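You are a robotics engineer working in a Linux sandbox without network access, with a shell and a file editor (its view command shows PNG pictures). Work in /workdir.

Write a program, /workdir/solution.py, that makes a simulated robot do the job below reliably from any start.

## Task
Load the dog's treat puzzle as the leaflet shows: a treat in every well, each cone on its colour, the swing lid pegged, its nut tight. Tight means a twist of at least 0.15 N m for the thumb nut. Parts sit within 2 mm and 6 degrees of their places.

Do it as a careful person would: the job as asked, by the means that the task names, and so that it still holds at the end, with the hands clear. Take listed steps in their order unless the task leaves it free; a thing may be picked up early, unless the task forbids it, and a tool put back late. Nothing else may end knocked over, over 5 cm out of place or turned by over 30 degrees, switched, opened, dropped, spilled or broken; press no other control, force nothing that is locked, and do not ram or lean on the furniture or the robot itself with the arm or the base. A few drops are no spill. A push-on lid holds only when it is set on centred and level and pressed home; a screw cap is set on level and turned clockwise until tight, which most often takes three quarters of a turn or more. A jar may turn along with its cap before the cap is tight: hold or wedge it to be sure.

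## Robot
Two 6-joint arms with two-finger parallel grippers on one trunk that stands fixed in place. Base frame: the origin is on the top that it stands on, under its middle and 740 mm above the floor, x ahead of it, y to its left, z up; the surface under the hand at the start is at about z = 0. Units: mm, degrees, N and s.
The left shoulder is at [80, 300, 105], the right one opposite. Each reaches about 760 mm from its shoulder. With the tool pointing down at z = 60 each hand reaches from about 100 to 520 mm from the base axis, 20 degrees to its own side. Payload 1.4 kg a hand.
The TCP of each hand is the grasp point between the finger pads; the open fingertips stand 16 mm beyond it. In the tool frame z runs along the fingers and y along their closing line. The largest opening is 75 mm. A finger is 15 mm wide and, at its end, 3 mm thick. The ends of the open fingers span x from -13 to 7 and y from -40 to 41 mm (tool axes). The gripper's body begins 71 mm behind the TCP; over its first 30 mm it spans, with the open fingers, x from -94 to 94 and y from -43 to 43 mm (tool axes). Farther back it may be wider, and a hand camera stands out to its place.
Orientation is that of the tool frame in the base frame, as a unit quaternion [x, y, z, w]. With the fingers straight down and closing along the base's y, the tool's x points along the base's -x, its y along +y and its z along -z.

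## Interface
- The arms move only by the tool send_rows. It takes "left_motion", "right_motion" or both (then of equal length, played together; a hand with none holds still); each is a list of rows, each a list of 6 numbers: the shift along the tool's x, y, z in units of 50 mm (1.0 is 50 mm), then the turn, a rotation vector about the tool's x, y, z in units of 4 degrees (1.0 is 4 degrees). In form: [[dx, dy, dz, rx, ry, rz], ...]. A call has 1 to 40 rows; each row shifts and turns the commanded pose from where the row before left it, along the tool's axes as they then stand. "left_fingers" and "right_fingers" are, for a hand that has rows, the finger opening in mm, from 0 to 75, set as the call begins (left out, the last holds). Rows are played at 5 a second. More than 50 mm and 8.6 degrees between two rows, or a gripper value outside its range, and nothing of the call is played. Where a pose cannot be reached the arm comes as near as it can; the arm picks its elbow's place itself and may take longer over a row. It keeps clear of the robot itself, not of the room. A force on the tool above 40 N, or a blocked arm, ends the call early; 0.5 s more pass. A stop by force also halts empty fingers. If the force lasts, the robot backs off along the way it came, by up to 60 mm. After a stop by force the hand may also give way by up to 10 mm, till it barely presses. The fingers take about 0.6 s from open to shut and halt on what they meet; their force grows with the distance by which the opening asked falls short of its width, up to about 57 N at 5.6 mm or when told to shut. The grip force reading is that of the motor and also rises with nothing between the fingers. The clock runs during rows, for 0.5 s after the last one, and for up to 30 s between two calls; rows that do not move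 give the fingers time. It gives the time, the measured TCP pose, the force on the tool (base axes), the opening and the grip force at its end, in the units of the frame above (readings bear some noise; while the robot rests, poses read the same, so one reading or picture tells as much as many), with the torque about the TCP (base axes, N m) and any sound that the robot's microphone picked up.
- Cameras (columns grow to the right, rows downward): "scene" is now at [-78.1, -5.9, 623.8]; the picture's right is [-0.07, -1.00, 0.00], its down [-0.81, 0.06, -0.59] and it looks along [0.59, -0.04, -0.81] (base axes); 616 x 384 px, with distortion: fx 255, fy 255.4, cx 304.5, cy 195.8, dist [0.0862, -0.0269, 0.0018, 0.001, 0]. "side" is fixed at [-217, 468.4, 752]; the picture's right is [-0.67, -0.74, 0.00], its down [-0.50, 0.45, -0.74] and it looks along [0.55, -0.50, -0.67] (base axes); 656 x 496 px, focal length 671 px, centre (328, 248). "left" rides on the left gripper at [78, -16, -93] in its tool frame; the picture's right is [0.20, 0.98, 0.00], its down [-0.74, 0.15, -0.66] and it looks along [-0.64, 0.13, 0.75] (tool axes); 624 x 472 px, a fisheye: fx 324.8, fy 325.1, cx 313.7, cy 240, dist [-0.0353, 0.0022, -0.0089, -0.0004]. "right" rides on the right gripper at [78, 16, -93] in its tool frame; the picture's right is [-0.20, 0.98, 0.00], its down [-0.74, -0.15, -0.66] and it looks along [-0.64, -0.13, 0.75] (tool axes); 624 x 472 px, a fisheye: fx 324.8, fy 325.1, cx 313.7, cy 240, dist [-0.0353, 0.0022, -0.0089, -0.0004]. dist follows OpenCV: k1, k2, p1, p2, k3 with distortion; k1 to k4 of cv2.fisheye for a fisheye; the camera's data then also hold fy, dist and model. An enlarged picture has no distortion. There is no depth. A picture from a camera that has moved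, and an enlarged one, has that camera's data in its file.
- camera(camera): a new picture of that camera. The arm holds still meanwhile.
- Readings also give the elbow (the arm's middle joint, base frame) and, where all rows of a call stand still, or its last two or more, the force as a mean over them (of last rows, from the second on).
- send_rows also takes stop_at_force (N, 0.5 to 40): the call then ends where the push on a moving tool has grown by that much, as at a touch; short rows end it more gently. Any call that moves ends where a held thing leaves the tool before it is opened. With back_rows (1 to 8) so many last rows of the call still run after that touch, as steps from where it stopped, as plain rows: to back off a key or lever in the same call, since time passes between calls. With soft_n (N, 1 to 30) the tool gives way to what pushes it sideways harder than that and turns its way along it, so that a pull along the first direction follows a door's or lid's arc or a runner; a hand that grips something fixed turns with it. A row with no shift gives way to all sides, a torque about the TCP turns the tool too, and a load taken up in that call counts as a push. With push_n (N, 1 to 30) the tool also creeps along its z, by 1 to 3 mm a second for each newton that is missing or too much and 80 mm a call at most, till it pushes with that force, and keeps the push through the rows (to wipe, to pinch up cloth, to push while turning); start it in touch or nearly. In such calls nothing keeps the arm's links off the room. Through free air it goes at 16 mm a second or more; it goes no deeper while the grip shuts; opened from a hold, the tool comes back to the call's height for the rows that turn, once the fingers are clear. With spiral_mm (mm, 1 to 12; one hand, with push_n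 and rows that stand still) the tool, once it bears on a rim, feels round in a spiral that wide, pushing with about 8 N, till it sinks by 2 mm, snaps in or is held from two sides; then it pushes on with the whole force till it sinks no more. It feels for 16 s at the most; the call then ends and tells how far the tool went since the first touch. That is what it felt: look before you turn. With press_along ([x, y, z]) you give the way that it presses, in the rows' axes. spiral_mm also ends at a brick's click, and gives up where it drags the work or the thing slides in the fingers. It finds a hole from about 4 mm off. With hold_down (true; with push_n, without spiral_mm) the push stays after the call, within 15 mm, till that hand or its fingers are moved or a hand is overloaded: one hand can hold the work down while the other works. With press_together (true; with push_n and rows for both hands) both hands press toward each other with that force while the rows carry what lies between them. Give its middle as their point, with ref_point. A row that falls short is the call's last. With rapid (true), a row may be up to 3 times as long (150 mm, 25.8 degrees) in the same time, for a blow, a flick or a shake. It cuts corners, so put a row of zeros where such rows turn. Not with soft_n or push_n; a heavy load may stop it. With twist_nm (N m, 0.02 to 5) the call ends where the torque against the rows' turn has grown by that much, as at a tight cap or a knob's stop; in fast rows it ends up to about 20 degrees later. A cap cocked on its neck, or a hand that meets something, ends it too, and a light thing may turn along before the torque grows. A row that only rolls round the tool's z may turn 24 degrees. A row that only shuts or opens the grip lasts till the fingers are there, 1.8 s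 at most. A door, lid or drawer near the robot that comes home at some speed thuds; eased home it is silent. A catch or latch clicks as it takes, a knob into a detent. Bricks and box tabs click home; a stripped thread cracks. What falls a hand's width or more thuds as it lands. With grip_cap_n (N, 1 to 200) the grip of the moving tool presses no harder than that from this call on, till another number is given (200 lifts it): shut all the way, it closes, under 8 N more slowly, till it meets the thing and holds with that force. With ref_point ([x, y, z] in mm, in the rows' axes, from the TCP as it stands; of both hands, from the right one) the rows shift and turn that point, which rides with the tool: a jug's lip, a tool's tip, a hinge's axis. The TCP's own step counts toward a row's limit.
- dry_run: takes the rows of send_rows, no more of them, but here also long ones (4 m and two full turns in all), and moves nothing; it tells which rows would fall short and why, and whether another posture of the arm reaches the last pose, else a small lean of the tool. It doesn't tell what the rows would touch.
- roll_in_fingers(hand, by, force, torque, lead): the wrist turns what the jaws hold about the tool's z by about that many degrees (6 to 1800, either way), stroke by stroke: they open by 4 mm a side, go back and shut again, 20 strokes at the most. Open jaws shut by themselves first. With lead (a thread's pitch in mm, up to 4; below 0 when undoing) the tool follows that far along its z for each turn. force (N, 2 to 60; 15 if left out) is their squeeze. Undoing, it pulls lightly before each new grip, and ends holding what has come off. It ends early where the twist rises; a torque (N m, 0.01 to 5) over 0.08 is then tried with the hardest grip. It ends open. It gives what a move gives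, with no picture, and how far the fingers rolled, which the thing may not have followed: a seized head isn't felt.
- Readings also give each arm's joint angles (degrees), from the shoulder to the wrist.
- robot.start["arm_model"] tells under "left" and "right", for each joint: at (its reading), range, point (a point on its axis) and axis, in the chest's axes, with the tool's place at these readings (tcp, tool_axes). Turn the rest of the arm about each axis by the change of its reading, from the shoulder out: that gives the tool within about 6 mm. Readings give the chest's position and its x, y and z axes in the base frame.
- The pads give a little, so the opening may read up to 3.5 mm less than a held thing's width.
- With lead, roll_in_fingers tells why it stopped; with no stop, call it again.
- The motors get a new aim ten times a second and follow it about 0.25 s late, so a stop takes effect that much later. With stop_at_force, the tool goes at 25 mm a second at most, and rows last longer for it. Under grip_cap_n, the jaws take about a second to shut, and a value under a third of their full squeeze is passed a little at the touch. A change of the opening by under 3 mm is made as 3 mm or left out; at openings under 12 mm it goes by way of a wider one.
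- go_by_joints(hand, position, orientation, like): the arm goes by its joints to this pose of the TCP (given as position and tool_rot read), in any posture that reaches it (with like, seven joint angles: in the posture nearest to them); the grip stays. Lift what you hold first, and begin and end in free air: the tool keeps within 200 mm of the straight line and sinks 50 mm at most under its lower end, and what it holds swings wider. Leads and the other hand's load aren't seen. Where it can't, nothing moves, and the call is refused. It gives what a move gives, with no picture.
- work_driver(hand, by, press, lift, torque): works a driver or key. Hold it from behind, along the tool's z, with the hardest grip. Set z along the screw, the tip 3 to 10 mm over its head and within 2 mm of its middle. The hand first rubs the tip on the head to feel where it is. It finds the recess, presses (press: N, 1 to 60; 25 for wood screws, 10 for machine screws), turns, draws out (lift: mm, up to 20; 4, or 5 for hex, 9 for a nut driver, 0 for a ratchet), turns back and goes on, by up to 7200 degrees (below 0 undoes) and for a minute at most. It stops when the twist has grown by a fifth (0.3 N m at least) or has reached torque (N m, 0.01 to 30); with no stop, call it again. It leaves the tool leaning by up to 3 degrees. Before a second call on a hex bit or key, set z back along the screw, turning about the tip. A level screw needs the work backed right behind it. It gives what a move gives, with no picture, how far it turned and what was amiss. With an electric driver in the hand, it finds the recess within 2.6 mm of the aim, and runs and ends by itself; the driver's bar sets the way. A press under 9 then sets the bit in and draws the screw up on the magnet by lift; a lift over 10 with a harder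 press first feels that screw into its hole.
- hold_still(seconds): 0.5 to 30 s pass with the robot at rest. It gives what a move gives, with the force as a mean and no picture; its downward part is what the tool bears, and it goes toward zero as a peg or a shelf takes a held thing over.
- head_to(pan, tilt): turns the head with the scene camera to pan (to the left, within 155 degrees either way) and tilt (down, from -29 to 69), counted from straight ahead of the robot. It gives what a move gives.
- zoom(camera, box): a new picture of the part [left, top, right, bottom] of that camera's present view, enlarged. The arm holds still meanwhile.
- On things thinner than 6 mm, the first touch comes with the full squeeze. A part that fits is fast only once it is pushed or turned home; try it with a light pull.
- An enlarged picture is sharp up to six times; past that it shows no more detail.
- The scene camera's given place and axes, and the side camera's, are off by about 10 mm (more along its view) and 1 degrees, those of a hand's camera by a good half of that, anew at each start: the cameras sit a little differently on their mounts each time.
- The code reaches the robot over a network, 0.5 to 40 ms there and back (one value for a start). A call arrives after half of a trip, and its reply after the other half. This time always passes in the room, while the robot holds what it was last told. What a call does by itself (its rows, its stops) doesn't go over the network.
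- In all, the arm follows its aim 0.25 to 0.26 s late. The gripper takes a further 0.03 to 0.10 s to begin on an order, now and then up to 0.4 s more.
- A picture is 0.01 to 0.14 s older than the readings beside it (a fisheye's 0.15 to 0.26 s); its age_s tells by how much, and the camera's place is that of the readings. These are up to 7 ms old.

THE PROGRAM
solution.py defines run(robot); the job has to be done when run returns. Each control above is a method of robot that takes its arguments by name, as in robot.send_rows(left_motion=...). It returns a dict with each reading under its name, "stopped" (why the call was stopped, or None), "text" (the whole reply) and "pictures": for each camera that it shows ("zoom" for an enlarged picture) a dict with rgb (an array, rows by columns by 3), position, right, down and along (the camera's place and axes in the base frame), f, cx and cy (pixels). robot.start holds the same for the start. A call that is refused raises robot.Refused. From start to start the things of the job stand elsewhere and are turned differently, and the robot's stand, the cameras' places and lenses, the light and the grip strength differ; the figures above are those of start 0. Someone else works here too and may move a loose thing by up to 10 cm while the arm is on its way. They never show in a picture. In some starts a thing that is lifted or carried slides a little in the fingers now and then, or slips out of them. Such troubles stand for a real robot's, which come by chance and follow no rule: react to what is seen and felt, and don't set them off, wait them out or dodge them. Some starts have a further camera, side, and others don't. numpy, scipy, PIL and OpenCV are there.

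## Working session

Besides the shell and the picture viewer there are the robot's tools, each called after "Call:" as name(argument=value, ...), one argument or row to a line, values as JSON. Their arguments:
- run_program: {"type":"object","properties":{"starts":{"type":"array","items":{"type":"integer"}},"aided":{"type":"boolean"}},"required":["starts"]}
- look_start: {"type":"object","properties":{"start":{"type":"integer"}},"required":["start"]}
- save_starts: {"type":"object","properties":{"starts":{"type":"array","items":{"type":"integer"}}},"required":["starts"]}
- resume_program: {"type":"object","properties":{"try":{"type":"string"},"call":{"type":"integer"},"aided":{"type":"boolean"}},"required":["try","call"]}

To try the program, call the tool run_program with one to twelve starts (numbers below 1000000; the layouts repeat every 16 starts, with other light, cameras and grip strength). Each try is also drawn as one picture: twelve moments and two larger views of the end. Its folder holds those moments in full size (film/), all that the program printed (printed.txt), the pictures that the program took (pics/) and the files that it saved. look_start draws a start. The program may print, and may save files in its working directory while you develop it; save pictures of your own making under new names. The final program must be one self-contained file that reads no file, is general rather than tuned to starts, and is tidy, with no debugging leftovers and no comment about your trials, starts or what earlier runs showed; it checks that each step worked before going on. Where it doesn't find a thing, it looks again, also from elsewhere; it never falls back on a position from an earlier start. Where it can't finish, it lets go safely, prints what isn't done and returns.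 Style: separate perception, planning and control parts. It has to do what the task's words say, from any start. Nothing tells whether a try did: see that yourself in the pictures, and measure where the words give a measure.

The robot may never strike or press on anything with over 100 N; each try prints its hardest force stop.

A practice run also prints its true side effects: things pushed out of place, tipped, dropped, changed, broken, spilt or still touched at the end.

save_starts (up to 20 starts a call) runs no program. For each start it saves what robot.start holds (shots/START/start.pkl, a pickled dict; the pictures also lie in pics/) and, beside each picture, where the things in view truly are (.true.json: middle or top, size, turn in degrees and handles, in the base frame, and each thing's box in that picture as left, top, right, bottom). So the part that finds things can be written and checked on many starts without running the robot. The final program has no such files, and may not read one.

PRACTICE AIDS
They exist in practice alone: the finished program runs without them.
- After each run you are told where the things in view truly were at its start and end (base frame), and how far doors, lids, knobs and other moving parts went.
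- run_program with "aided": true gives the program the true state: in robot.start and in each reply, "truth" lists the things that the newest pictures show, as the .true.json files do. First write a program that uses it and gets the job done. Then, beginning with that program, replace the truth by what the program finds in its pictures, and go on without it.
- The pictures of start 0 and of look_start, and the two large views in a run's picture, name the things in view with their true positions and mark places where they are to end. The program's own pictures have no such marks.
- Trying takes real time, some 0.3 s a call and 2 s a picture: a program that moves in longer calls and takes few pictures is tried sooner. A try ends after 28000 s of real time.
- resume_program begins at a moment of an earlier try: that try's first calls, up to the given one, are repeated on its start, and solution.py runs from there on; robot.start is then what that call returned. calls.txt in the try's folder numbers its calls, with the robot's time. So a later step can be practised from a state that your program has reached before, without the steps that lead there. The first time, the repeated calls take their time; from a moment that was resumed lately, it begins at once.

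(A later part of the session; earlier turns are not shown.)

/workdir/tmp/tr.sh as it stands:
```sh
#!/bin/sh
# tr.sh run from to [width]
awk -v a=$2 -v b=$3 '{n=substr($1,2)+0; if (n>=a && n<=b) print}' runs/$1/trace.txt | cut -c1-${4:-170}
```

Call:
run_program(
  starts=[135,112,152,123,125,134,84,85,94,97,98,121],
)

```text
start 135: the program ran to its end; ended at 1160 s after 688 calls; force stops 0; side effects: none; picture: runs/056_start135/film.png
truly, at the start (base frame, mm): puzzle board middle [297.0, -55.0, 33.0], turned 7.0 degrees; round dog treat middle [275.0, 365.0, 12.0], turned -90.0 degrees; round dog treat middle [272.0, 142.0, 8.0], turned -140.0 degrees; round dog treat middle [224.0, 141.0, 8.0], turned -61.0 degrees; round dog treat middle [320.0, 179.0, 12.0], turned -55.0 degrees; round dog treat middle [453.0, 351.0, 12.0], turned -57.0 degrees; red hiding cone middle [334.0, 351.0, 24.0], turned 140.0 degrees; yellow hiding cone middle [432.0, 282.0, 24.0], turned 76.0 degrees; green hiding cone middle [446.0, 189.0, 24.0], turned -129.0 degrees; swing lid middle [410.0, -305.0, 10.0], turned -90.0 degrees; spacer ring middle [340.0, -225.0, 9.0], turned -90.0 degrees; locking peg middle [305.0, -325.0, 25.0], turned -90.0 degrees; locking peg middle [305.0, -387.0, 25.0], turned -90.0 degrees; thumb nut middle [142.0, -218.0, 11.0], turned -105.0 degrees; treat puzzle parts tray middle [350.0, 285.0, 6.0], turned -90.0 degrees; treat puzzle parts tray middle [350.0, -305.0, 9.0], turned -90.0 degrees
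truly, at the end (base frame, mm): puzzle board middle [297.0, -55.0, 33.0], turned 7.0 degrees; round dog treat middle [340.0, -13.0, 17.0], turned 169.0 degrees; round dog treat middle [302.0, -95.0, 17.0], turned -4.0 degrees; round dog treat middle [244.0, -25.0, 17.0], turned -22.0 degrees; round dog treat middle [226.0, -104.0, 17.0], turned 29.0 degrees; round dog treat middle [376.0, -86.0, 17.0], turned -96.0 degrees; red hiding cone middle [227.0, -104.0, 45.0], turned 151.0 degrees; yellow hiding cone middle [301.0, -95.0, 45.0], turned 130.0 degrees; green hiding cone middle [376.0, -86.0, 45.0], turned -85.0 degrees; swing lid middle [293.0, -19.0, 38.0], turned -173.0 degrees; spacer ring middle [292.0, -19.0, 48.0], turned -128.0 degrees; locking peg middle [204.0, -29.0, 40.0], turned -51.0 degrees; locking peg middle [382.0, -8.0, 40.0], turned 85.0 degrees; thumb nut middle [293.0, -19.0, 63.0], turned 3.0 degrees; teal t-shirt middle [184.0, 596.0, 46.0], its own corners (two of the hem, then the upper outer ends) [[141.0, 498.0, 2.0], [160.0, 530.0, 1.0], [224.0, 500.0, 30.0], [209.0, 500.0, 4.0]], the middle of its top edge [205.0, 655.0, 79.0], 13% lying open; treat puzzle parts tray middle [350.0, -305.0, 9.0], turned -90.0 degrees
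The puzzle is loaded.

start 112: the program ran to its end; ended at 1336 s after 758 calls; force stops 0; side effects: none; picture: runs/056_start112/film.png
truly, at the start (base frame, mm): puzzle board middle [373.0, -61.0, 33.0], turned 75.0 degrees; round dog treat middle [276.0, 318.0, 12.0], turned -85.0 degrees; round dog treat middle [176.0, 90.0, 8.0], turned 75.0 degrees; round dog treat middle [258.0, 191.0, 12.0], turned 173.0 degrees; round dog treat middle [347.0, 158.0, 12.0], turned -3.0 degrees; round dog treat middle [353.0, 327.0, 12.0], turned 6.0 degrees; red hiding cone middle [412.0, 329.0, 24.0], turned -85.0 degrees; yellow hiding cone middle [367.0, 262.0, 24.0], turned -87.0 degrees; green hiding cone middle [444.0, 267.0, 24.0], turned -180.0 degrees; swing lid middle [404.0, -368.0, 10.0], turned -96.0 degrees; spacer ring middle [343.0, -281.0, 9.0], turned -96.0 degrees; locking peg middle [297.0, -377.0, 25.0], turned -96.0 degrees; locking peg middle [290.0, -438.0, 25.0], turned -96.0 degrees; thumb nut middle [263.0, -272.0, 15.0], turned 110.0 degrees; treat puzzle parts tray middle [357.0, 244.0, 6.0], turned -85.0 degrees; treat puzzle parts tray middle [344.0, -362.0, 9.0], turned -96.0 degrees
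truly, at the end (base frame, mm): puzzle board middle [373.0, -61.0, 33.0], turned 75.0 degrees; round dog treat middle [350.0, -6.0, 17.0], turned -59.0 degrees; round dog treat middle [391.0, -144.0, 17.0], turned 25.0 degrees; round dog treat middle [411.0, -71.0, 17.0], turned 31.0 degrees; round dog treat middle [326.0, -98.0, 17.0], turned 84.0 degrees; round dog treat middle [433.0, 1.0, 17.0], turned -162.0 degrees; red hiding cone middle [392.0, -144.0, 45.0], turned 167.0 degrees; yellow hiding cone middle [411.0, -72.0, 45.0], turned 121.0 degrees; green hiding cone middle [431.0, 0.0, 45.0], turned -139.0 degrees; swing lid middle [338.0, -51.0, 38.0], turned 75.0 degrees; spacer ring middle [338.0, -51.0, 48.0], turned -107.0 degrees; locking peg middle [362.0, 35.0, 40.0], turned -140.0 degrees; locking peg middle [315.0, -138.0, 40.0], turned -33.0 degrees; thumb nut middle [338.0, -52.0, 63.0], turned 17.0 degrees; teal t-shirt middle [184.0, 546.0, 46.0], its own corners (two of the hem, then the upper outer ends) [[141.0, 448.0, 2.0], [160.0, 480.0, 1.0], [224.0, 450.0, 30.0], [209.0, 450.0, 4.0]], the middle of its top edge [205.0, 605.0, 79.0], 13% lying open; treat puzzle parts tray middle [344.0, -362.0, 9.0], turned -96.0 degrees
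The puzzle is loaded.

start 152: the program ran to its end; ended at 1126 s after 684 calls; force stops 0; side effects: none; picture: runs/056_start152/film.png
truly, at the start (base frame, mm): puzzle board middle [239.0, -91.0, 33.0], turned -162.0 degrees; round dog treat middle [291.0, 235.0, 12.0], turned 11.0 degrees; round dog treat middle [78.0, 159.0, 8.0], turned 65.0 degrees; round dog treat middle [9.0, 224.0, 8.0], turned -172.0 degrees; round dog treat middle [433.0, 192.0, 8.0], turned -158.0 degrees; round dog treat middle [288.0, 195.0, 12.0], turned -90.0 degrees; red hiding cone middle [385.0, 306.0, 24.0], turned 71.0 degrees; yellow hiding cone middle [355.0, 199.0, 24.0], turned -158.0 degrees; green hiding cone middle [246.0, 148.0, 24.0], turned 90.0 degrees; swing lid middle [360.0, -355.0, 10.0], turned -90.0 degrees; spacer ring middle [290.0, -275.0, 9.0], turned -90.0 degrees; locking peg middle [255.0, -375.0, 25.0], turned -90.0 degrees; locking peg middle [255.0, -437.0, 25.0], turned -90.0 degrees; thumb nut middle [200.0, -334.0, 15.0], turned 99.0 degrees; treat puzzle parts tray middle [300.0, 235.0, 6.0], turned -90.0 degrees; treat puzzle parts tray middle [300.0, -355.0, 9.0], turned -90.0 degrees
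truly, at the end (base frame, mm): puzzle board middle [237.0, -79.0, 33.0], turned -161.0 degrees; round dog treat middle [295.0, -17.0, 17.0], turned -92.0 degrees; round dog treat middle [153.0, -67.0, 17.0], turned 36.0 degrees; round dog treat middle [295.0, -99.0, 17.0], turned -165.0 degrees; round dog treat middle [204.0, -129.0, 17.0], turned -123.0 degrees; red hiding cone middle [296.0, -17.0, 45.0], turned -49.0 degrees; yellow hiding cone middle [225.0, -42.0, 45.0], turned 148.0 degrees; green hiding cone middle [153.0, -65.0, 45.0], turned 54.0 degrees; swing lid middle [249.0, -113.0, 38.0], turned 19.0 degrees; spacer ring middle [249.0, -113.0, 48.0], turned -52.0 degrees; locking peg middle [334.0, -84.0, 40.0], turned 14.0 degrees; locking peg middle [165.0, -142.0, 40.0], turned -6.0 degrees; thumb nut middle [249.0, -113.0, 63.0], turned -119.0 degrees; teal t-shirt middle [134.0, 546.0, 46.0], its own corners (two of the hem, then the upper outer ends) [[91.0, 448.0, 2.0], [110.0, 480.0, 1.0], [174.0, 450.0, 30.0], [159.0, 450.0, 4.0]], the middle of its top edge [155.0, 605.0, 79.0], 13% lying open; treat puzzle parts tray middle [300.0, -355.0, 9.0], turned -90.0 degrees; treat puzzle parts tray middle [300.0, 235.0, 6.0], turned -90.0 degrees
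The puzzle is loaded.

start 123: the program ran to its end; ended at 1028 s after 614 calls; force stops 0; side effects: none; picture: runs/056_start123/film.png
truly, at the start (base frame, mm): puzzle board middle [271.0, -5.0, 33.0], turned 78.0 degrees; round dog treat middle [300.0, 221.0, 12.0], turned 151.0 degrees; round dog treat middle [141.0, 333.0, 8.0], turned -135.0 degrees; round dog treat middle [113.0, 205.0, 8.0], turned -94.0 degrees; round dog treat middle [448.0, 394.0, 12.0], turned 53.0 degrees; round dog treat middle [349.0, 228.0, 12.0], turned 81.0 degrees; red hiding cone middle [364.0, 394.0, 24.0], turned 30.0 degrees; yellow hiding cone middle [412.0, 285.0, 24.0], turned -90.0 degrees; green hiding cone middle [440.0, 225.0, 24.0], turned -80.0 degrees; swing lid middle [412.0, -314.0, 10.0], turned -93.0 degrees; spacer ring middle [347.0, -230.0, 9.0], turned -93.0 degrees; locking peg middle [306.0, -328.0, 25.0], turned -93.0 degrees; locking peg middle [302.0, -390.0, 25.0], turned -93.0 degrees; thumb nut middle [183.0, -248.0, 11.0], turned -168.0 degrees; treat puzzle parts tray middle [350.0, 285.0, 6.0], turned -90.0 degrees; treat puzzle parts tray middle [352.0, -311.0, 9.0], turned -93.0 degrees
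truly, at the end (base frame, mm): puzzle board middle [270.0, -5.0, 33.0], turned 79.0 degrees; round dog treat middle [244.0, 49.0, 17.0], turned 111.0 degrees; round dog treat middle [309.0, -12.0, 17.0], turned 40.0 degrees; round dog treat middle [295.0, -86.0, 17.0], turned 131.0 degrees; round dog treat middle [225.0, -45.0, 17.0], turned 49.0 degrees; round dog treat middle [324.0, 61.0, 17.0], turned 57.0 degrees; red hiding cone middle [295.0, -87.0, 45.0], turned -6.0 degrees; yellow hiding cone middle [310.0, -13.0, 45.0], turned -87.0 degrees; green hiding cone middle [324.0, 60.0, 45.0], turned -117.0 degrees; swing lid middle [235.0, 2.0, 38.0], turned -101.0 degrees; spacer ring middle [235.0, 1.0, 48.0], turned -57.0 degrees; locking peg middle [218.0, -86.0, 40.0], turned -26.0 degrees; locking peg middle [252.0, 91.0, 40.0], turned -110.0 degrees; thumb nut middle [235.0, 2.0, 63.0], turned 162.0 degrees; teal t-shirt middle [184.0, 596.0, 46.0], its own corners (two of the hem, then the upper outer ends) [[141.0, 498.0, 2.0], [160.0, 530.0, 1.0], [224.0, 500.0, 30.0], [209.0, 500.0, 4.0]], the middle of its top edge [205.0, 655.0, 79.0], 13% lying open; treat puzzle parts tray middle [352.0, -311.0, 9.0], turned -93.0 degrees
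The puzzle is loaded.

start 125: the program ran to its end; ended at 1289 s after 743 calls; force stops 0; side effects: none; picture: runs/056_start125/film.png
truly, at the start (base frame, mm): puzzle board middle [346.0, -93.0, 33.0], turned -17.0 degrees; round dog treat middle [336.0, 176.0, 12.0], turned 2.0 degrees; round dog treat middle [264.0, 134.0, 12.0], turned 77.0 degrees; round dog treat middle [167.0, 89.0, 8.0], turned 18.0 degrees; round dog treat middle [342.0, 235.0, 12.0], turned -159.0 degrees; round dog treat middle [379.0, 142.0, 12.0], turned 136.0 degrees; red hiding cone middle [368.0, 337.0, 24.0], turned -113.0 degrees; yellow hiding cone middle [421.0, 222.0, 24.0], turned -56.0 degrees; green hiding cone middle [438.0, 154.0, 24.0], turned -10.0 degrees; swing lid middle [422.0, -355.0, 10.0], turned -92.0 degrees; spacer ring middle [355.0, -273.0, 9.0], turned -92.0 degrees; locking peg middle [317.0, -372.0, 25.0], turned -92.0 degrees; locking peg middle [315.0, -434.0, 25.0], turned -92.0 degrees; thumb nut middle [147.0, -270.0, 11.0], turned -151.0 degrees; treat puzzle parts tray middle [350.0, 235.0, 6.0], turned -90.0 degrees; treat puzzle parts tray middle [362.0, -353.0, 9.0], turned -92.0 degrees
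truly, at the end (base frame, mm): puzzle board middle [346.0, -92.0, 33.0], turned -17.0 degrees; round dog treat middle [406.0, -152.0, 17.0], turned -57.0 degrees; round dog treat middle [334.0, -131.0, 17.0], turned -178.0 degrees; round dog treat middle [262.0, -109.0, 17.0], turned -17.0 degrees; round dog treat middle [311.0, -44.0, 17.0], turned 87.0 degrees; round dog treat middle [402.0, -72.0, 17.0], turned 102.0 degrees; red hiding cone middle [263.0, -109.0, 45.0], turned -137.0 degrees; yellow hiding cone middle [335.0, -130.0, 45.0], turned -143.0 degrees; green hiding cone middle [407.0, -152.0, 45.0], turned -91.0 degrees; swing lid middle [356.0, -58.0, 38.0], turned -17.0 degrees; spacer ring middle [356.0, -58.0, 48.0], turned -152.0 degrees; locking peg middle [442.0, -84.0, 40.0], turned -145.0 degrees; locking peg middle [270.0, -32.0, 40.0], turned -45.0 degrees; thumb nut middle [356.0, -58.0, 63.0], turned -67.0 degrees; teal t-shirt middle [184.0, 546.0, 46.0], its own corners (two of the hem, then the upper outer ends) [[141.0, 448.0, 2.0], [160.0, 480.0, 1.0], [224.0, 450.0, 30.0], [209.0, 450.0, 4.0]], the middle of its top edge [205.0, 605.0, 79.0], 13% lying open; treat puzzle parts tray middle [362.0, -353.0, 9.0], turned -92.0 degrees
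The puzzle is loaded.

start 134: the program ran to its end; ended at 1184 s after 716 calls; force stops 0; side effects: none; picture: runs/056_start134/film.png
truly, at the start (base frame, mm): puzzle board middle [338.0, -79.0, 33.0], turned 173.0 degrees; round dog treat middle [258.0, 350.0, 12.0], turned 137.0 degrees; round dog treat middle [267.0, 218.0, 12.0], turned -128.0 degrees; round dog treat middle [172.0, 82.0, 8.0], turned -90.0 degrees; round dog treat middle [299.0, 267.0, 12.0], turned -82.0 degrees; round dog treat middle [317.0, 187.0, 12.0], turned 78.0 degrees; red hiding cone middle [373.0, 349.0, 24.0], turned -23.0 degrees; yellow hiding cone middle [421.0, 223.0, 24.0], turned -162.0 degrees; green hiding cone middle [418.0, 138.0, 24.0], turned -146.0 degrees; swing lid middle [410.0, -355.0, 10.0], turned -90.0 degrees; spacer ring middle [340.0, -275.0, 9.0], turned -90.0 degrees; locking peg middle [305.0, -375.0, 25.0], turned -90.0 degrees; locking peg middle [305.0, -437.0, 25.0], turned -90.0 degrees; thumb nut middle [138.0, -240.0, 11.0], turned -57.0 degrees; treat puzzle parts tray middle [353.0, 240.0, 6.0], turned -88.0 degrees; treat puzzle parts tray middle [350.0, -355.0, 9.0], turned -90.0 degrees
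truly, at the end (base frame, mm): puzzle board middle [338.0, -80.0, 33.0], turned 173.0 degrees; round dog treat middle [418.0, -51.0, 17.0], turned 39.0 degrees; round dog treat middle [381.0, -122.0, 17.0], turned 162.0 degrees; round dog treat middle [269.0, -32.0, 17.0], turned -115.0 degrees; round dog treat middle [286.0, -110.0, 17.0], turned -15.0 degrees; round dog treat middle [343.0, -41.0, 17.0], turned 153.0 degrees; red hiding cone middle [419.0, -49.0, 45.0], turned -36.0 degrees; yellow hiding cone middle [343.0, -41.0, 45.0], turned -103.0 degrees; green hiding cone middle [270.0, -30.0, 45.0], turned -51.0 degrees; swing lid middle [334.0, -115.0, 38.0], turned -8.0 degrees; spacer ring middle [334.0, -115.0, 48.0], turned -43.0 degrees; locking peg middle [424.0, -127.0, 40.0], turned -20.0 degrees; locking peg middle [245.0, -104.0, 40.0], turned -11.0 degrees; thumb nut middle [334.0, -116.0, 63.0], turned 36.0 degrees; teal t-shirt middle [184.0, 546.0, 46.0], its own corners (two of the hem, then the upper outer ends) [[141.0, 448.0, 2.0], [160.0, 480.0, 1.0], [224.0, 450.0, 30.0], [209.0, 450.0, 4.0]], the middle of its top edge [205.0, 605.0, 79.0], 13% lying open; treat puzzle parts tray middle [350.0, -355.0, 9.0], turned -90.0 degrees
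The puzzle is loaded.

start 84: the program ran to its end; ended at 994 s after 623 calls; force stops 0; side effects: none; picture: runs/056_start84/film.png
truly, at the start (base frame, mm): puzzle board middle [295.0, -14.0, 33.0], turned 70.0 degrees; round dog treat middle [356.0, 380.0, 12.0], turned -156.0 degrees; round dog treat middle [109.0, 181.0, 8.0], turned -32.0 degrees; round dog treat middle [214.0, 352.0, 8.0], turned -99.0 degrees; round dog treat middle [397.0, 179.0, 12.0], turned 108.0 degrees; round dog treat middle [358.0, 283.0, 12.0], turned -87.0 degrees; red hiding cone middle [449.0, 394.0, 25.0], turned 92.0 degrees; yellow hiding cone middle [428.0, 272.0, 24.0], turned 57.0 degrees; green hiding cone middle [293.0, 195.0, 24.0], turned 27.0 degrees; swing lid middle [399.0, -316.0, 10.0], turned -94.0 degrees; spacer ring middle [334.0, -232.0, 9.0], turned -94.0 degrees; locking peg middle [293.0, -330.0, 25.0], turned -94.0 degrees; locking peg middle [289.0, -392.0, 25.0], turned -94.0 degrees; thumb nut middle [194.0, -296.0, 11.0], turned -65.0 degrees; treat puzzle parts tray middle [350.0, 285.0, 6.0], turned -90.0 degrees; treat puzzle parts tray middle [339.0, -313.0, 9.0], turned -94.0 degrees
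truly, at the end (base frame, mm): puzzle board middle [295.0, -14.0, 33.0], turned 69.0 degrees; round dog treat middle [243.0, -46.0, 17.0], turned -164.0 degrees; round dog treat middle [278.0, 44.0, 17.0], turned -56.0 degrees; round dog treat middle [306.0, -98.0, 17.0], turned -25.0 degrees; round dog treat middle [331.0, -27.0, 17.0], turned 154.0 degrees; round dog treat middle [360.0, 42.0, 17.0], turned -168.0 degrees; red hiding cone middle [306.0, -98.0, 45.0], turned 83.0 degrees; yellow hiding cone middle [332.0, -28.0, 45.0], turned 24.0 degrees; green hiding cone middle [359.0, 42.0, 45.0], turned -54.0 degrees; swing lid middle [261.0, -2.0, 38.0], turned -111.0 degrees; spacer ring middle [261.0, -2.0, 48.0], turned -101.0 degrees; locking peg middle [294.0, 82.0, 40.0], turned -143.0 degrees; locking peg middle [229.0, -85.0, 40.0], turned -22.0 degrees; thumb nut middle [261.0, -1.0, 63.0], turned 19.0 degrees; teal t-shirt middle [184.0, 596.0, 46.0], its own corners (two of the hem, then the upper outer ends) [[141.0, 498.0, 2.0], [160.0, 530.0, 1.0], [224.0, 500.0, 30.0], [209.0, 500.0, 4.0]], the middle of its top edge [205.0, 655.0, 79.0], 13% lying open; treat puzzle parts tray middle [339.0, -313.0, 9.0], turned -94.0 degrees
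The puzzle is loaded.

start 85: the program ran to its end; ended at 1096 s after 668 calls; force stops 0; side effects: none; picture: runs/056_start85/film.png
truly, at the start (base frame, mm): puzzle board middle [281.0, -54.0, 33.0], turned -175.0 degrees; round dog treat middle [417.0, 345.0, 12.0], turned 96.0 degrees; round dog treat middle [202.0, 86.0, 8.0], turned -40.0 degrees; round dog treat middle [107.0, 99.0, 8.0], turned -34.0 degrees; round dog treat middle [315.0, 133.0, 12.0], turned 162.0 degrees; round dog treat middle [348.0, 213.0, 12.0], turned 70.0 degrees; red hiding cone middle [363.0, 332.0, 24.0], turned -10.0 degrees; yellow hiding cone middle [441.0, 255.0, 24.0], turned 44.0 degrees; green hiding cone middle [392.0, 126.0, 24.0], turned -63.0 degrees; swing lid middle [402.0, -351.0, 10.0], turned -93.0 degrees; spacer ring middle [336.0, -268.0, 9.0], turned -93.0 degrees; locking peg middle [296.0, -366.0, 25.0], turned -93.0 degrees; locking peg middle [293.0, -428.0, 25.0], turned -93.0 degrees; thumb nut middle [279.0, -244.0, 15.0], turned 163.0 degrees; treat puzzle parts tray middle [350.0, 235.0, 6.0], turned -90.0 degrees; treat puzzle parts tray middle [342.0, -348.0, 9.0], turned -93.0 degrees
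truly, at the end (base frame, mm): puzzle board middle [281.0, -54.0, 33.0], turned -175.0 degrees; round dog treat middle [332.0, -85.0, 17.0], turned 56.0 degrees; round dog treat middle [236.0, -94.0, 17.0], turned -66.0 degrees; round dog treat middle [202.0, -20.0, 17.0], turned -35.0 degrees; round dog treat middle [352.0, -6.0, 17.0], turned 110.0 degrees; round dog treat middle [277.0, -13.0, 17.0], turned 11.0 degrees; red hiding cone middle [352.0, -8.0, 45.0], turned -87.0 degrees; yellow hiding cone middle [277.0, -13.0, 45.0], turned -21.0 degrees; green hiding cone middle [203.0, -20.0, 45.0], turned -46.0 degrees; swing lid middle [284.0, -89.0, 38.0], turned 5.0 degrees; spacer ring middle [285.0, -89.0, 48.0], turned -59.0 degrees; locking peg middle [195.0, -97.0, 40.0], turned -26.0 degrees; locking peg middle [374.0, -81.0, 40.0], turned 5.0 degrees; thumb nut middle [284.0, -89.0, 63.0], turned 90.0 degrees; teal t-shirt middle [184.0, 546.0, 46.0], its own corners (two of the hem, then the upper outer ends) [[141.0, 448.0, 2.0], [160.0, 480.0, 1.0], [224.0, 450.0, 30.0], [209.0, 450.0, 4.0]], the middle of its top edge [205.0, 605.0, 79.0], 13% lying open; treat puzzle parts tray middle [342.0, -348.0, 9.0], turned -93.0 degrees
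The puzzle is loaded.

start 94: the program ran to its end; ended at 1162 s after 694 calls; force stops 0; side effects: none; picture: runs/056_start94/film.png
truly, at the start (base frame, mm): puzzle board middle [349.0, 41.0, 33.0], turned 107.0 degrees; round dog treat middle [323.0, 234.0, 12.0], turned 33.0 degrees; round dog treat middle [149.0, 408.0, 8.0], turned -62.0 degrees; round dog treat middle [258.0, 399.0, 12.0], turned 116.0 degrees; round dog treat middle [337.0, 346.0, 12.0], turned 139.0 degrees; round dog treat middle [323.0, 390.0, 12.0], turned 177.0 degrees; red hiding cone middle [400.0, 405.0, 24.0], turned 114.0 degrees; yellow hiding cone middle [362.0, 288.0, 24.0], turned -4.0 degrees; green hiding cone middle [437.0, 268.0, 24.0], turned 101.0 degrees; swing lid middle [410.0, -255.0, 10.0], turned -90.0 degrees; spacer ring middle [340.0, -175.0, 9.0], turned -90.0 degrees; locking peg middle [305.0, -275.0, 25.0], turned -90.0 degrees; locking peg middle [305.0, -337.0, 25.0], turned -90.0 degrees; thumb nut middle [274.0, -148.0, 15.0], turned 102.0 degrees; treat puzzle parts tray middle [350.0, 335.0, 6.0], turned -90.0 degrees; treat puzzle parts tray middle [350.0, -255.0, 9.0], turned -90.0 degrees
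truly, at the end (base frame, mm): puzzle board middle [349.0, 41.0, 33.0], turned 107.0 degrees; round dog treat middle [329.0, -16.0, 17.0], turned 66.0 degrees; round dog treat middle [410.0, -20.0, 17.0], turned -98.0 degrees; round dog treat middle [384.0, 50.0, 17.0], turned 128.0 degrees; round dog treat middle [365.0, 124.0, 17.0], turned 97.0 degrees; round dog treat middle [300.0, 77.0, 17.0], turned 118.0 degrees; red hiding cone middle [409.0, -19.0, 45.0], turned 152.0 degrees; yellow hiding cone middle [388.0, 53.0, 45.0], turned 26.0 degrees; green hiding cone middle [364.0, 125.0, 45.0], turned 74.0 degrees; swing lid middle [315.0, 30.0, 38.0], turned -73.0 degrees; spacer ring middle [315.0, 30.0, 48.0], turned -42.0 degrees; locking peg middle [289.0, 117.0, 40.0], turned -57.0 degrees; locking peg middle [342.0, -56.0, 40.0], turned -97.0 degrees; thumb nut middle [315.0, 30.0, 63.0], turned 59.0 degrees; teal t-shirt middle [184.0, 646.0, 46.0], its own corners (two of the hem, then the upper outer ends) [[141.0, 548.0, 2.0], [160.0, 580.0, 1.0], [224.0, 550.0, 30.0], [209.0, 550.0, 4.0]], the middle of its top edge [205.0, 705.0, 79.0], 13% lying open; treat puzzle parts tray middle [350.0, 335.0, 6.0], turned -90.0 degrees
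The puzzle is loaded.

start 97: the program ran to its end; ended at 1330 s after 768 calls; force stops 0; side effects: none; picture: runs/056_start97/film.png
truly, at the start (base frame, mm): puzzle board middle [381.0, 82.0, 33.0], turned -78.0 degrees; round dog treat middle [322.0, 294.0, 12.0], turned -38.0 degrees; round dog treat middle [151.0, 400.0, 8.0], turned 131.0 degrees; round dog treat middle [273.0, 345.0, 12.0], turned 125.0 degrees; round dog treat middle [279.0, 498.0, 12.0], turned 88.0 degrees; round dog treat middle [352.0, 487.0, 12.0], turned 90.0 degrees; red hiding cone middle [336.0, 366.0, 24.0], turned 128.0 degrees; yellow hiding cone middle [431.0, 393.0, 24.0], turned 112.0 degrees; green hiding cone middle [412.0, 305.0, 24.0], turned -90.0 degrees; swing lid middle [418.0, -207.0, 10.0], turned -90.0 degrees; spacer ring middle [348.0, -127.0, 9.0], turned -90.0 degrees; locking peg middle [313.0, -226.0, 25.0], turned -90.0 degrees; locking peg middle [313.0, -288.0, 25.0], turned -90.0 degrees; thumb nut middle [222.0, -210.0, 13.0], turned -130.0 degrees; treat puzzle parts tray middle [350.0, 385.0, 6.0], turned -90.0 degrees; treat puzzle parts tray middle [358.0, -207.0, 9.0], turned -90.0 degrees
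truly, at the end (base frame, mm): puzzle board middle [381.0, 82.0, 33.0], turned -78.0 degrees; round dog treat middle [342.0, 73.0, 17.0], turned -44.0 degrees; round dog treat middle [426.0, 43.0, 17.0], turned -97.0 degrees; round dog treat middle [324.0, 147.0, 17.0], turned 84.0 degrees; round dog treat middle [358.0, 0.0, 17.0], turned 20.0 degrees; round dog treat middle [406.0, 137.0, 17.0], turned -66.0 degrees; red hiding cone middle [326.0, 147.0, 45.0], turned 86.0 degrees; yellow hiding cone middle [342.0, 73.0, 45.0], turned 103.0 degrees; green hiding cone middle [359.0, 0.0, 45.0], turned -50.0 degrees; swing lid middle [417.0, 89.0, 38.0], turned -77.0 degrees; spacer ring middle [416.0, 90.0, 48.0], turned -59.0 degrees; locking peg middle [397.0, 177.0, 40.0], turned -78.0 degrees; locking peg middle [436.0, 1.0, 40.0], turned -33.0 degrees; thumb nut middle [416.0, 90.0, 63.0], turned 98.0 degrees; teal t-shirt middle [184.0, 696.0, 46.0], its own corners (two of the hem, then the upper outer ends) [[141.0, 598.0, 2.0], [160.0, 630.0, 1.0], [224.0, 600.0, 30.0], [209.0, 600.0, 4.0]], the middle of its top edge [205.0, 755.0, 79.0], 13% lying open; treat puzzle parts tray middle [350.0, 385.0, 6.0], turned -90.0 degrees
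The puzzle is loaded.

start 98: the program ran to its end; ended at 1184 s after 708 calls; force stops 0; side effects: none; picture: runs/056_start98/film.png
truly, at the start (base frame, mm): puzzle board middle [366.0, -10.0, 33.0], turned 101.0 degrees; round dog treat middle [441.0, 381.0, 12.0], turned -88.0 degrees; round dog treat middle [220.0, 348.0, 8.0], turned -95.0 degrees; round dog treat middle [254.0, 173.0, 12.0], turned -127.0 degrees; round dog treat middle [290.0, 239.0, 12.0], turned -58.0 degrees; round dog treat middle [433.0, 182.0, 12.0], turned 166.0 degrees; red hiding cone middle [346.0, 377.0, 24.0], turned -17.0 degrees; yellow hiding cone middle [402.0, 277.0, 24.0], turned 112.0 degrees; green hiding cone middle [365.0, 179.0, 24.0], turned -33.0 degrees; swing lid middle [408.0, -311.0, 10.0], turned -90.0 degrees; spacer ring middle [338.0, -230.0, 9.0], turned -90.0 degrees; locking peg middle [302.0, -330.0, 25.0], turned -90.0 degrees; locking peg middle [302.0, -392.0, 25.0], turned -90.0 degrees; thumb nut middle [153.0, -168.0, 11.0], turned -159.0 degrees; treat puzzle parts tray middle [351.0, 279.0, 6.0], turned -92.0 degrees; treat puzzle parts tray middle [348.0, -310.0, 9.0], turned -90.0 degrees
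truly, at the end (base frame, mm): puzzle board middle [364.0, -10.0, 33.0], turned 102.0 degrees; round dog treat middle [339.0, -65.0, 17.0], turned -112.0 degrees; round dog treat middle [418.0, -76.0, 17.0], turned -7.0 degrees; round dog treat middle [403.0, -1.0, 17.0], turned -174.0 degrees; round dog treat middle [386.0, 71.0, 17.0], turned -59.0 degrees; round dog treat middle [318.0, 30.0, 17.0], turned 132.0 degrees; red hiding cone middle [419.0, -76.0, 45.0], turned -94.0 degrees; yellow hiding cone middle [403.0, -2.0, 45.0], turned -26.0 degrees; green hiding cone middle [387.0, 71.0, 45.0], turned -43.0 degrees; swing lid middle [329.0, -17.0, 38.0], turned 102.0 degrees; spacer ring middle [329.0, -18.0, 48.0], turned -124.0 degrees; locking peg middle [347.0, -105.0, 40.0], turned -57.0 degrees; locking peg middle [310.0, 71.0, 40.0], turned -105.0 degrees; thumb nut middle [328.0, -17.0, 63.0], turned -128.0 degrees; teal t-shirt middle [184.0, 596.0, 46.0], its own corners (two of the hem, then the upper outer ends) [[141.0, 498.0, 2.0], [160.0, 530.0, 1.0], [224.0, 500.0, 30.0], [209.0, 500.0, 4.0]], the middle of its top edge [205.0, 655.0, 79.0], 13% lying open; treat puzzle parts tray middle [348.0, -310.0, 9.0], turned -90.0 degrees
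The puzzle is loaded.

start 121: the program ran to its end; ended at 1203 s after 709 calls; force stops 0; side effects: none; picture: runs/056_start121/film.png
truly, at the start (base frame, mm): puzzle board middle [264.0, -82.0, 33.0], turned -14.0 degrees; round dog treat middle [303.0, 215.0, 12.0], turned 20.0 degrees; round dog treat middle [119.0, 133.0, 8.0], turned -127.0 degrees; round dog treat middle [208.0, 89.0, 8.0], turned -50.0 degrees; round dog treat middle [306.0, 349.0, 12.0], turned 139.0 degrees; round dog treat middle [278.0, 121.0, 12.0], turned -148.0 degrees; red hiding cone middle [380.0, 306.0, 24.0], turned 62.0 degrees; yellow hiding cone middle [362.0, 235.0, 24.0], turned -90.0 degrees; green hiding cone middle [362.0, 144.0, 24.0], turned -124.0 degrees; swing lid middle [349.0, -359.0, 10.0], turned -93.0 degrees; spacer ring middle [284.0, -275.0, 9.0], turned -93.0 degrees; locking peg middle [243.0, -373.0, 25.0], turned -93.0 degrees; locking peg middle [240.0, -435.0, 25.0], turned -93.0 degrees; thumb nut middle [219.0, -268.0, 15.0], turned -145.0 degrees; treat puzzle parts tray middle [300.0, 235.0, 6.0], turned -90.0 degrees; treat puzzle parts tray middle [290.0, -356.0, 9.0], turned -93.0 degrees
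truly, at the end (base frame, mm): puzzle board middle [264.0, -82.0, 33.0], turned -14.0 degrees; round dog treat middle [319.0, -59.0, 17.0], turned -128.0 degrees; round dog treat middle [226.0, -35.0, 17.0], turned -142.0 degrees; round dog treat middle [182.0, -103.0, 17.0], turned -84.0 degrees; round dog treat middle [253.0, -121.0, 17.0], turned 77.0 degrees; round dog treat middle [327.0, -140.0, 17.0], turned 110.0 degrees; red hiding cone middle [181.0, -102.0, 45.0], turned -14.0 degrees; yellow hiding cone middle [253.0, -121.0, 45.0], turned -43.0 degrees; green hiding cone middle [326.0, -139.0, 45.0], turned -172.0 degrees; swing lid middle [272.0, -47.0, 38.0], turned -14.0 degrees; spacer ring middle [273.0, -47.0, 48.0], turned -152.0 degrees; locking peg middle [360.0, -69.0, 40.0], turned 69.0 degrees; locking peg middle [186.0, -26.0, 40.0], turned -46.0 degrees; thumb nut middle [273.0, -47.0, 63.0], turned -107.0 degrees; teal t-shirt middle [134.0, 546.0, 46.0], its own corners (two of the hem, then the upper outer ends) [[91.0, 448.0, 2.0], [110.0, 480.0, 1.0], [174.0, 450.0, 30.0], [159.0, 450.0, 4.0]], the middle of its top edge [155.0, 605.0, 79.0], 13% lying open; treat puzzle parts tray middle [290.0, -356.0, 9.0], turned -93.0 degrees
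The puzzle is loaded.
```

```bash
cd /workdir; for r in runs/056_*; do echo "== $r"; grep -h "SETBACK\|SOUND" $r/trace.txt | cut -c1-130; grep -h "twist True" $r/trace.txt | tail -1 | cut -c1-170; done
```

```text
== runs/056_start112
[582 1054s] twist True 0.60 at 25/46 [-2.7  0.6  0.6 -0.4  1.4  1.8] F [0.7, 0.0, -0.2] M [0.05, 0.21, -0.05]
== runs/056_start121
[177 301s] SETBACK the treat has slipped out of the fingers
[206 345s] SETBACK the treat has slipped out of the fingers
[558 976s] twist True 0.60 at 4/46 [-0.5  1.2  0.4  0.2  0.8  0.4] F [-0.3, 0.0, 0.3] M [-0.01, -0.07, 0.06]
== runs/056_start123
[501 882s] twist True 0.60 at 15/46 [ 1.9  0.2 -0.   0.8 -0.4  2.4] F [0.8, -0.4, -0.8] M [0.05, 0.01, -0.02]
== runs/056_start125
[563 1005s] twist True 0.60 at 23/46 [-2.   1.5 -0.2  0.1  1.3  0.1] F [-0.1, -1.1, -0.1] M [-0.14, -0.03, 0.0]
== runs/056_start134
[570 966s] twist True 0.60 at 16/46 [-0.3  0.2  0.6  0.1  0.7 -1.5] F [0.9, 0.6, 0.5] M [0.01, 0.02, -0.02]
== runs/056_start135
[561 975s] twist True 0.60 at 13/46 [ 0.2 -0.9  0.8  0.   0.7  0.1] F [2.0, 2.6, 2.1] M [-0.11, -0.04, -0.03]
== runs/056_start152
[209 315s] SETBACK the left arm fell short of its aim
[269 435s] SETBACK the left arm fell short of its aim
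[567 963s] twist True 0.60 at 5/46 [-0.1 -0.   1.2  0.3  1.1  0. ] F [-1.0, 0.4, -0.5] M [-0.1, 0.07, 0.05]
== runs/056_start84
[508 847s] twist True 0.60 at 1/46 [ 0.6  0.5  1.8  0.7 -0.4  1.2] F [-0.1, -0.1, -0.3] M [-0.2, -0.21, -0.03]
== runs/056_start85
[76 145s] SOUND ['heard: thud']
[76 145s] SETBACK the left arm was stopped: stopped in row 4 (left hand): the held thing left the tool; the commanded pose is now 
[127 202s] SETBACK the treat is not where it was seen
[558 938s] twist True 0.60 at 4/46 [ 1.1 -0.8  0.2  0.5  0.9  0.7] F [0.2, -0.7, -0.3] M [0.02, 0.01, -0.05]
== runs/056_start94
[422 647s] SETBACK the right arm was stopped: stopped in row 6 (right hand): the held thing left the tool; the commanded pose is n
[572 1006s] twist True 0.60 at 10/45 [ 1.6  0.9  0.8  0.9 -0.6 -0.6] F [1.2, -1.1, -0.2] M [0.31, 0.07, -0.03]
== runs/056_start97
[639 1156s] twist True 0.60 at 30/45 [1.3 0.6 1.1 0.9 0.2 0.6] F [-1.8, 0.1, -0.5] M [0.06, -0.25, -0.04]
== runs/056_start98
[72 132s] SETBACK the treat is not where it was seen
[548 930s] twist True 0.60 at 44/46 [ 2.2  0.5  1.9 -0.4  0.1 -0.6] F [-0.5, 0.2, 0.4] M [-0.01, 0.05, 0.01]
```

```bash
cd /workdir; ls runs/056_start152; grep -h "calibrate misfit" runs/056_*/trace.txt | sed 's/board.*dq/dq/; s/slip.*//' | head -40; grep -h "well_is_filled\|====" runs/056_start152/trace.txt | cut -c1-140; tail -5 runs/056_start152/printed.txt | cut -c1-300
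```

```text
calls.txt
ck_124.pkl
ck_156.pkl
ck_189.pkl
ck_267.pkl
ck_280.pkl
ck_319.pkl
ck_364.pkl
ck_398.pkl
ck_431.pkl
ck_475.pkl
ck_572.pkl
ck_606.pkl
ck_63.pkl
ck_640.pkl
ck_95.pkl
film
film.png
fits.pkl
pics
printed.txt
solution.py
trace.txt
[27 56s] calibrate misfit 0.45 dq [ 0.1  0.4  0.3 -1.  -0.5  3.7] 
[50 111s] calibrate misfit 0.68 dq [-0.1 -0.  -0.9  6.  -1.5 -0.6] 
[26 54s] calibrate misfit 0.54 dq [-0.3  1.  -0.8  0.5 -1.5 -3.6] 
[49 108s] calibrate misfit 0.75 dq [-0.   0.5 -1.2  1.3 -1.3 -1.1] 
[26 55s] calibrate misfit 0.58 dq [-0.   0.5 -0.3  0.1  1.2 -2. ] 
[49 106s] calibrate misfit 0.66 dq [-0.1  0.7 -0.6  0.5 -0.1 -1.8] 
[26 55s] calibrate misfit 0.42 dq [ 0.   0.9 -0.3  0.3  1.  -1. ] 
[49 104s] calibrate misfit 0.64 dq [ 0.  -0.  -0.9  1.   1.4  0.4] 
[26 54s] calibrate misfit 0.48 dq [-0.   0.8 -0.9 -2.3  0.  -2.1] 
[48 106s] calibrate misfit 0.61 dq [-0.   0.6 -1.  -0.7 -0.2 -1. ] 
[27 57s] calibrate misfit 0.68 dq [-0.   0.4 -0.3  1.7 -0.3  0.4] 
[65 150s] calibrate misfit 0.85 dq [-0.2  0.3 -0.5  8.6  1.1 -1.1] 
[26 55s] calibrate misfit 0.58 dq [ 0.1  0.8 -0.8 -0.3  2.  -1.1] 
[49 108s] calibrate misfit 0.57 dq [-0.   1.  -0.5  1.1 -0.4  0.5] 
[26 52s] calibrate misfit 0.59 dq [ 0.   0.6  0.1 -0.6 -0.5  0.6] 
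[49 102s] calibrate misfit 0.71 dq [-0.   0.8 -0.4  0.2 -0.2 -0.4] 
[26 55s] calibrate misfit 0.67 dq [-0.1  0.6 -0.4  1.4 -2.6  0.3] 
[49 110s] calibrate misfit 0.41 dq [-0.1  0.4 -0.1 -1.2 -1.4  0.2] 
[26 55s] calibrate misfit 0.69 dq [-0.3  0.5 -0.1  1.5 -1.9 -2.9] 
[49 106s] calibrate misfit 0.56 dq [-0.   1.2 -0.3  0.7 -0.1 -1.1] 
[26 52s] calibrate misfit 0.71 dq [-0.2  0.4 -0.7  1.  -2.2 -0.5] 
[48 105s] calibrate misfit 0.52 dq [ 0.2  1.  -0.9 -2.7 -0.   3.2] 
[26 53s] calibrate misfit 0.53 dq [ 0.   0.1 -0.4  1.5 -1.1  2. ] 
[49 107s] calibrate misfit 0.58 dq [ 0.2  0.1 -0.7  4.2  1.9  2.6] 
[63 117s] plan_move ==== left treat from [ 76.7 161.5   0. ] to (75.0, -40.0) cost 0.3
[95 163s] well_is_filled 0.50 0.000 off [-0.8  1.1]
[95 163s] plan_move ==== left treat from [286.6 198.2   4. ] to (0.0, -40.0) cost 0.4
[124 200s] well_is_filled 0.49 0.000 off [-1.   1.5]
[124 200s] plan_move ==== left treat from [288.9 237.9   4. ] to (-75.0, -40.0) cost 0.4
[156 241s] well_is_filled 0.46 0.000 off [-0.6  2.1]
[156 241s] plan_move ==== left treat from [434.2 195.9   0. ] to (48.0, 36.0) cost 1.7
[189 287s] well_is_filled 0.50 0.000 off [-0.8 -1.4]
[189 287s] plan_move ==== left treat from [  6.7 225.9   0. ] to (-48.0, 36.0) cost 12.4
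[267 430s] well_is_filled 0.46 0.000 off [ 0.3 -2.4]
[267 430s] plan_move ==== right swing lid from [ 361.8 -352.4    4. ] to (0.0, 36.0) cost 1.4
[280 442s] plan_move ==== right swing lid from [ 361.8 -352.4    4. ] to (0.0, 36.0) cost 1.4
[319 494s] plan_move ==== right peg from [ 255.7 -434.2    4. ] to (90.0, 36.0) cost 0.8
[364 550s] plan_move ==== right peg from [ 255.6 -372.4    4. ] to (-90.0, 36.0) cost 0.9
[398 592s] plan_move ==== right spacer from [ 290.1 -272.2    4. ] to (0.0, 36.0) cost 1.0
[431 630s] plan_move ==== right thumb nut from [ 201.5 -332.7    4. ] to (0.0, 36.0) cost 3.0
[475 693s] plan_tightening ==== right 230 deg tilt 0
[572 967s] plan_move ==== left green cone from [244.4 150.8   4. ] to (75.0, -40.0) cost 0.3
[606 1016s] plan_move ==== left yellow cone from [352.4 201.9   4. ] to (0.0, -40.0) cost 0.3
[640 1057s] plan_move ==== left red cone from [382.  308.8   4. ] to (-75.0, -40.0) cost 0.4
The puzzle is loaded.
```

```bash
cd /workdir; tmp/tr.sh 056_start152 189 320 260 | grep -v "settle" | head -60; tmp/tr.sh 056_start135 28 66 200
```

```text
[189 287s] well_is_filled 0.50 0.000 off [-0.8 -1.4]
[189 287s] inspect True
[189 287s] plan_move ==== left treat from [  6.7 225.9   0. ] to (-48.0, 36.0) cost 12.4
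[192 302s] locate_resting treat q=1.00/110/1 [ 0.  -0.4  1.1  0.1 -0.1 -0. ] at [  7.  227.2   1.1] lean 0
[193 302s] dry_run | left hand would fall short: row 15, 16, 17, 18, 19 (row 15: the arm would meet the robot's body; short by 4.0 mm and 2.0 degrees; no clear posture reaches the last pose from here)
[194 302s] dry_run | left hand would fall short: row 15, 16, 17, 18, 19 (row 15: the arm would meet the robot's body; short by 5.0 mm and 3.0 degrees; no clear posture reaches the last pose from here)
[195 302s] dry_run | left hand would fall short: row 16, 17, 18, 19, 20 (row 16: the arm would meet the robot's body; short by 4.0 mm and 2.0 degrees; no clear posture reaches the last pose from here)
[196 302s] dry_run | left hand would fall short: row 17, 18, 19, 20, 21 (row 17: the arm would meet the robot's body; short by 4.0 mm and 2.0 degrees; no clear posture reaches the last pose from here)
[197 302s] dry_run | left hand would fall short: row 16, 17, 18, 19 (row 16: the arm would meet the robot's body; short by 11.0 mm and 6.0 degrees; no clear posture reaches the last pose from here)
[198 302s] dry_run | left hand would fall short: row 14, 15, 16, 17, 18 (row 14: the arm would meet the robot's body; short by 5.0 mm and 3.0 degrees; no clear posture reaches the last pose from here)
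[199 302s] dry_run | left hand would fall short: row 16, 17, 18, 19, 20 (row 16: the arm would meet the robot's body; short by 4.0 mm and 2.0 degrees; no clear posture reaches the last pose from here)
[200 302s] dry_run | left hand would fall short: row 12, 13, 14 (row 12: the arm would meet the robot's body; short by 9.0 mm and 4.0 degrees; no clear posture reaches the last pose from here; it does with the tool turned by [25.0, -17.0, 0.0] degrees about th
[205 309s] locate_resting treat q=1.00/110/1 [-3.4 -0.9 -0.4  0.  -0.   0. ] at [  3.6 226.3   0.7] lean 0
[207 312s] lower left 0.0 [ 0.1 -0.2]
[208 314s] grip width 23.8 hold [-7.8  1.5 21.5] tilt 37 q [154.   8. 137.  71.  95. -30.]
[209 315s] send_rows | left hand out of reach, approached as far as the arm can: row 2 (row 2: the arm would meet the robot's body; short by 6.0 mm and 0.0 degrees) left joints allow a turn about the tool's z of: [0.0, 0.0]
[209 315s] SETBACK the left arm fell short of its aim
[217 330s] locate_held treat q=0.99/60/1 [-0.4  0.3  0.7 -0.1 -0.1 -0.1]
[218 330s] locate_board q=0.89/365/1 [-1.8 -0.   0.9 -0.1  0.  -0.2]
[226 347s] locate_held treat q=0.98/59/1 [-0.1 -0.   0.1 -0.1 -0.2 -0. ]
[227 347s] locate_board q=0.84/416/1 [1.  0.7 1.3 0.1 0.  0.2]
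[232 360s] locate_held treat q=0.99/62/1 [-0.1 -0.1  0.  -0.1 -0.2 -0. ]
[233 360s] locate_board q=0.84/417/1 [0.9 0.4 1.7 0.2 0.  0.1]
[238 374s] locate_held treat q=0.91/56/1 [ 0.2  0.  -0.2 -0.1 -0.1 -0. ]
[239 374s] locate_board q=0.84/413/1 [0.1 0.4 1.5 0.2 0.  0. ]
[244 388s] locate_held treat q=0.90/56/1 [-0.  -0.  -0.  -0.  -0.1  0. ]
[245 388s] locate_board q=0.84/412/1 [-0.1  0.4  1.7  0.2  0.  -0. ]
[250 401s] locate_held treat q=0.94/60/1 [-0.1  0.1 -0.1 -0.1 -0.1 -0. ]
[251 401s] locate_board q=0.84/413/1 [-0.1  1.7  1.7  0.2 -0.   0.1]
[256 415s] locate_held treat q=0.91/57/1 [ 0.2  0.2  0.1 -0.1 -0.2  0. ]
[257 415s] locate_board q=0.85/411/1 [-0.4  1.8  1.7  0.3  0.   0.2]
[261 425s] locate_held treat q=0.93/58/1 [-0.1 -0.3  0.1 -0.  -0.1 -0. ]
[262 425s] locate_board q=0.84/409/1 [-0.2  2.1  1.5  0.3  0.   0.3]
[266 430s] locate_board q=0.75/416/1 [-1.5  6.2  0.9  0.  -0.   0.8]
[267 430s] well_is_filled 0.46 0.000 off [ 0.3 -2.4]
[267 430s] inspect True
[267 430s] plan_move ==== right swing lid from [ 361.8 -352.4    4. ] to (0.0, 36.0) cost 1.4
[269 435s] send_rows | left hand out of reach, approached as far as the arm can: row 14 (row 14: joint 4 at its end (1 is at the shoulder); short by 9.0 mm and 3.0 degrees) left joints allow a turn about the tool's z of: [50.0, -10.0]
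[269 435s] SETBACK the left arm fell short of its aim
[273 442s] locate_board q=0.89/729/1 [ 0.2 -1.6 -0.1  0.   0.  -0. ]
[280 442s] survey swing lid(362,-352|0.0) peg(256,-372|0.0) peg(256,-434|0.0) spacer(290,-272|0.0) thumb nut(201,-333|0.0) green cone(244,151|0.0) thumb nut(205,469|1.7|L89) yellow cone(352,202|0.0) red cone(382,309|0.0)
[280 442s] plan_move ==== right swing lid from [ 361.8 -352.4    4. ] to (0.0, 36.0) cost 1.4
[283 446s] locate_resting swing lid q=0.86/231/2 [-0.6 -0.4 -0.4 -0.2 -0.  -0.5] at [ 361.2 -352.8    3.6] lean 0
[288 452s] locate_resting swing lid q=0.85/227/2 [ 0.4 -0.4  0.5 -0.2 -0.  -0.1] at [ 361.6 -353.2    4.1] lean 0
[290 455s] lower left 0.1 [0.3 0.2]
[291 458s] grip width 44.8 hold [ 0.1 -0.  18.6] tilt 0 q [-18.  14. 113.  53.  91.  71.]
[297 466s] locate_held swing lid q=0.79/181/7 [-0.3  0.  -1.5 -0.1 -0.2  0.1]
[298 466s] locate_board q=0.93/373/1 [-0.3  0.5  0.2 -0.  -0.1  0.1]
[303 475s] locate_held swing lid q=0.77/176/7 [-0.1 -0.1  0.1 -0.2 -0.   0.1]
[304 475s] locate_board q=0.82/350/1 [ 0.5 -0.2  0.3 -0.  -0.1 -0.1]
[306 479s] locate_held swing lid q=0.84/189/7 [ 0.8  0.6 -1.  -2.3  0.1 -0. ]
[307 479s] locate_board q=0.92/349/1 [ 0.1 -0.3  0.2 -0.  -0.1 -0.1]
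[309 483s] locate_held swing lid q=0.86/197/7 [ 0.2 -0.1  0.1 -0.1  0.1 -0. ]
[310 483s] locate_board q=0.93/353/1 [-0.2  0.1  0.2 -0.1 -0.1  0. ]
[315 489s] lower left 2.1 [-0.3 -0.6]
[319 494s] locate_board q=0.76/453/1 [ 0.3 -0.3 -0.  -0.1 -0.2 -0.1]
[319 494s] locate_placed swing lid q=0.88/225/1 [-0.1  0.5 -0.  -0.  -0.   0.1]
[319 494s] inspect True
[319 494s] plan_move ==== right peg from [ 255.7 -434.2    4. ] to (90.0, 36.0) cost 0.8
[32 75s] locate_board NONE q=0.25/171/4 
[35 80s] locate_board q=0.93/661/4 [15.5 25.8 28.5  4.6 -5.8 -1.5]
[38 87s] locate_board q=0.97/726/4 [-18.1  26.8   9.9   8.6  -2.2   0.4]
[41 94s] locate_board q=0.87/716/4 [ 14.4 -13.2  23.6   6.9  -4.7   0.1]
[44 100s] locate_board q=0.96/785/4 [14.8 -3.3 19.3  5.4 -6.4  0.3]
[47 107s] locate_board NONE q=0.20/164/4 
[50 113s] locate_board q=0.66/542/4 [-11.8   5.9  27.8   6.7  -4.5   0.2]
[53 123s] locate_board NONE q=0.18/134/4 
[56 130s] locate_board q=0.94/716/4 [-20.   11.3   8.6   8.8  -1.8   0.5]
[59 136s] locate_board NONE q=0.26/202/4 
[62 144s] locate_board NONE q=0.22/182/4 
[65 150s] locate_board q=0.93/765/4 [ 26.9 -16.9  11.    5.8  -6.1   0.1]
[65 150s] calibrate misfit 0.85 board [270.1 -56.4  32. ] 5.4 dq [-0.2  0.3 -0.5  8.6  1.1 -1.1] slip [ 4.4 -3.6  3.4  0.2  0.1  0.1] stand [  0.   -0.  -14.3  -0.3  -0.7   0. ]
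```

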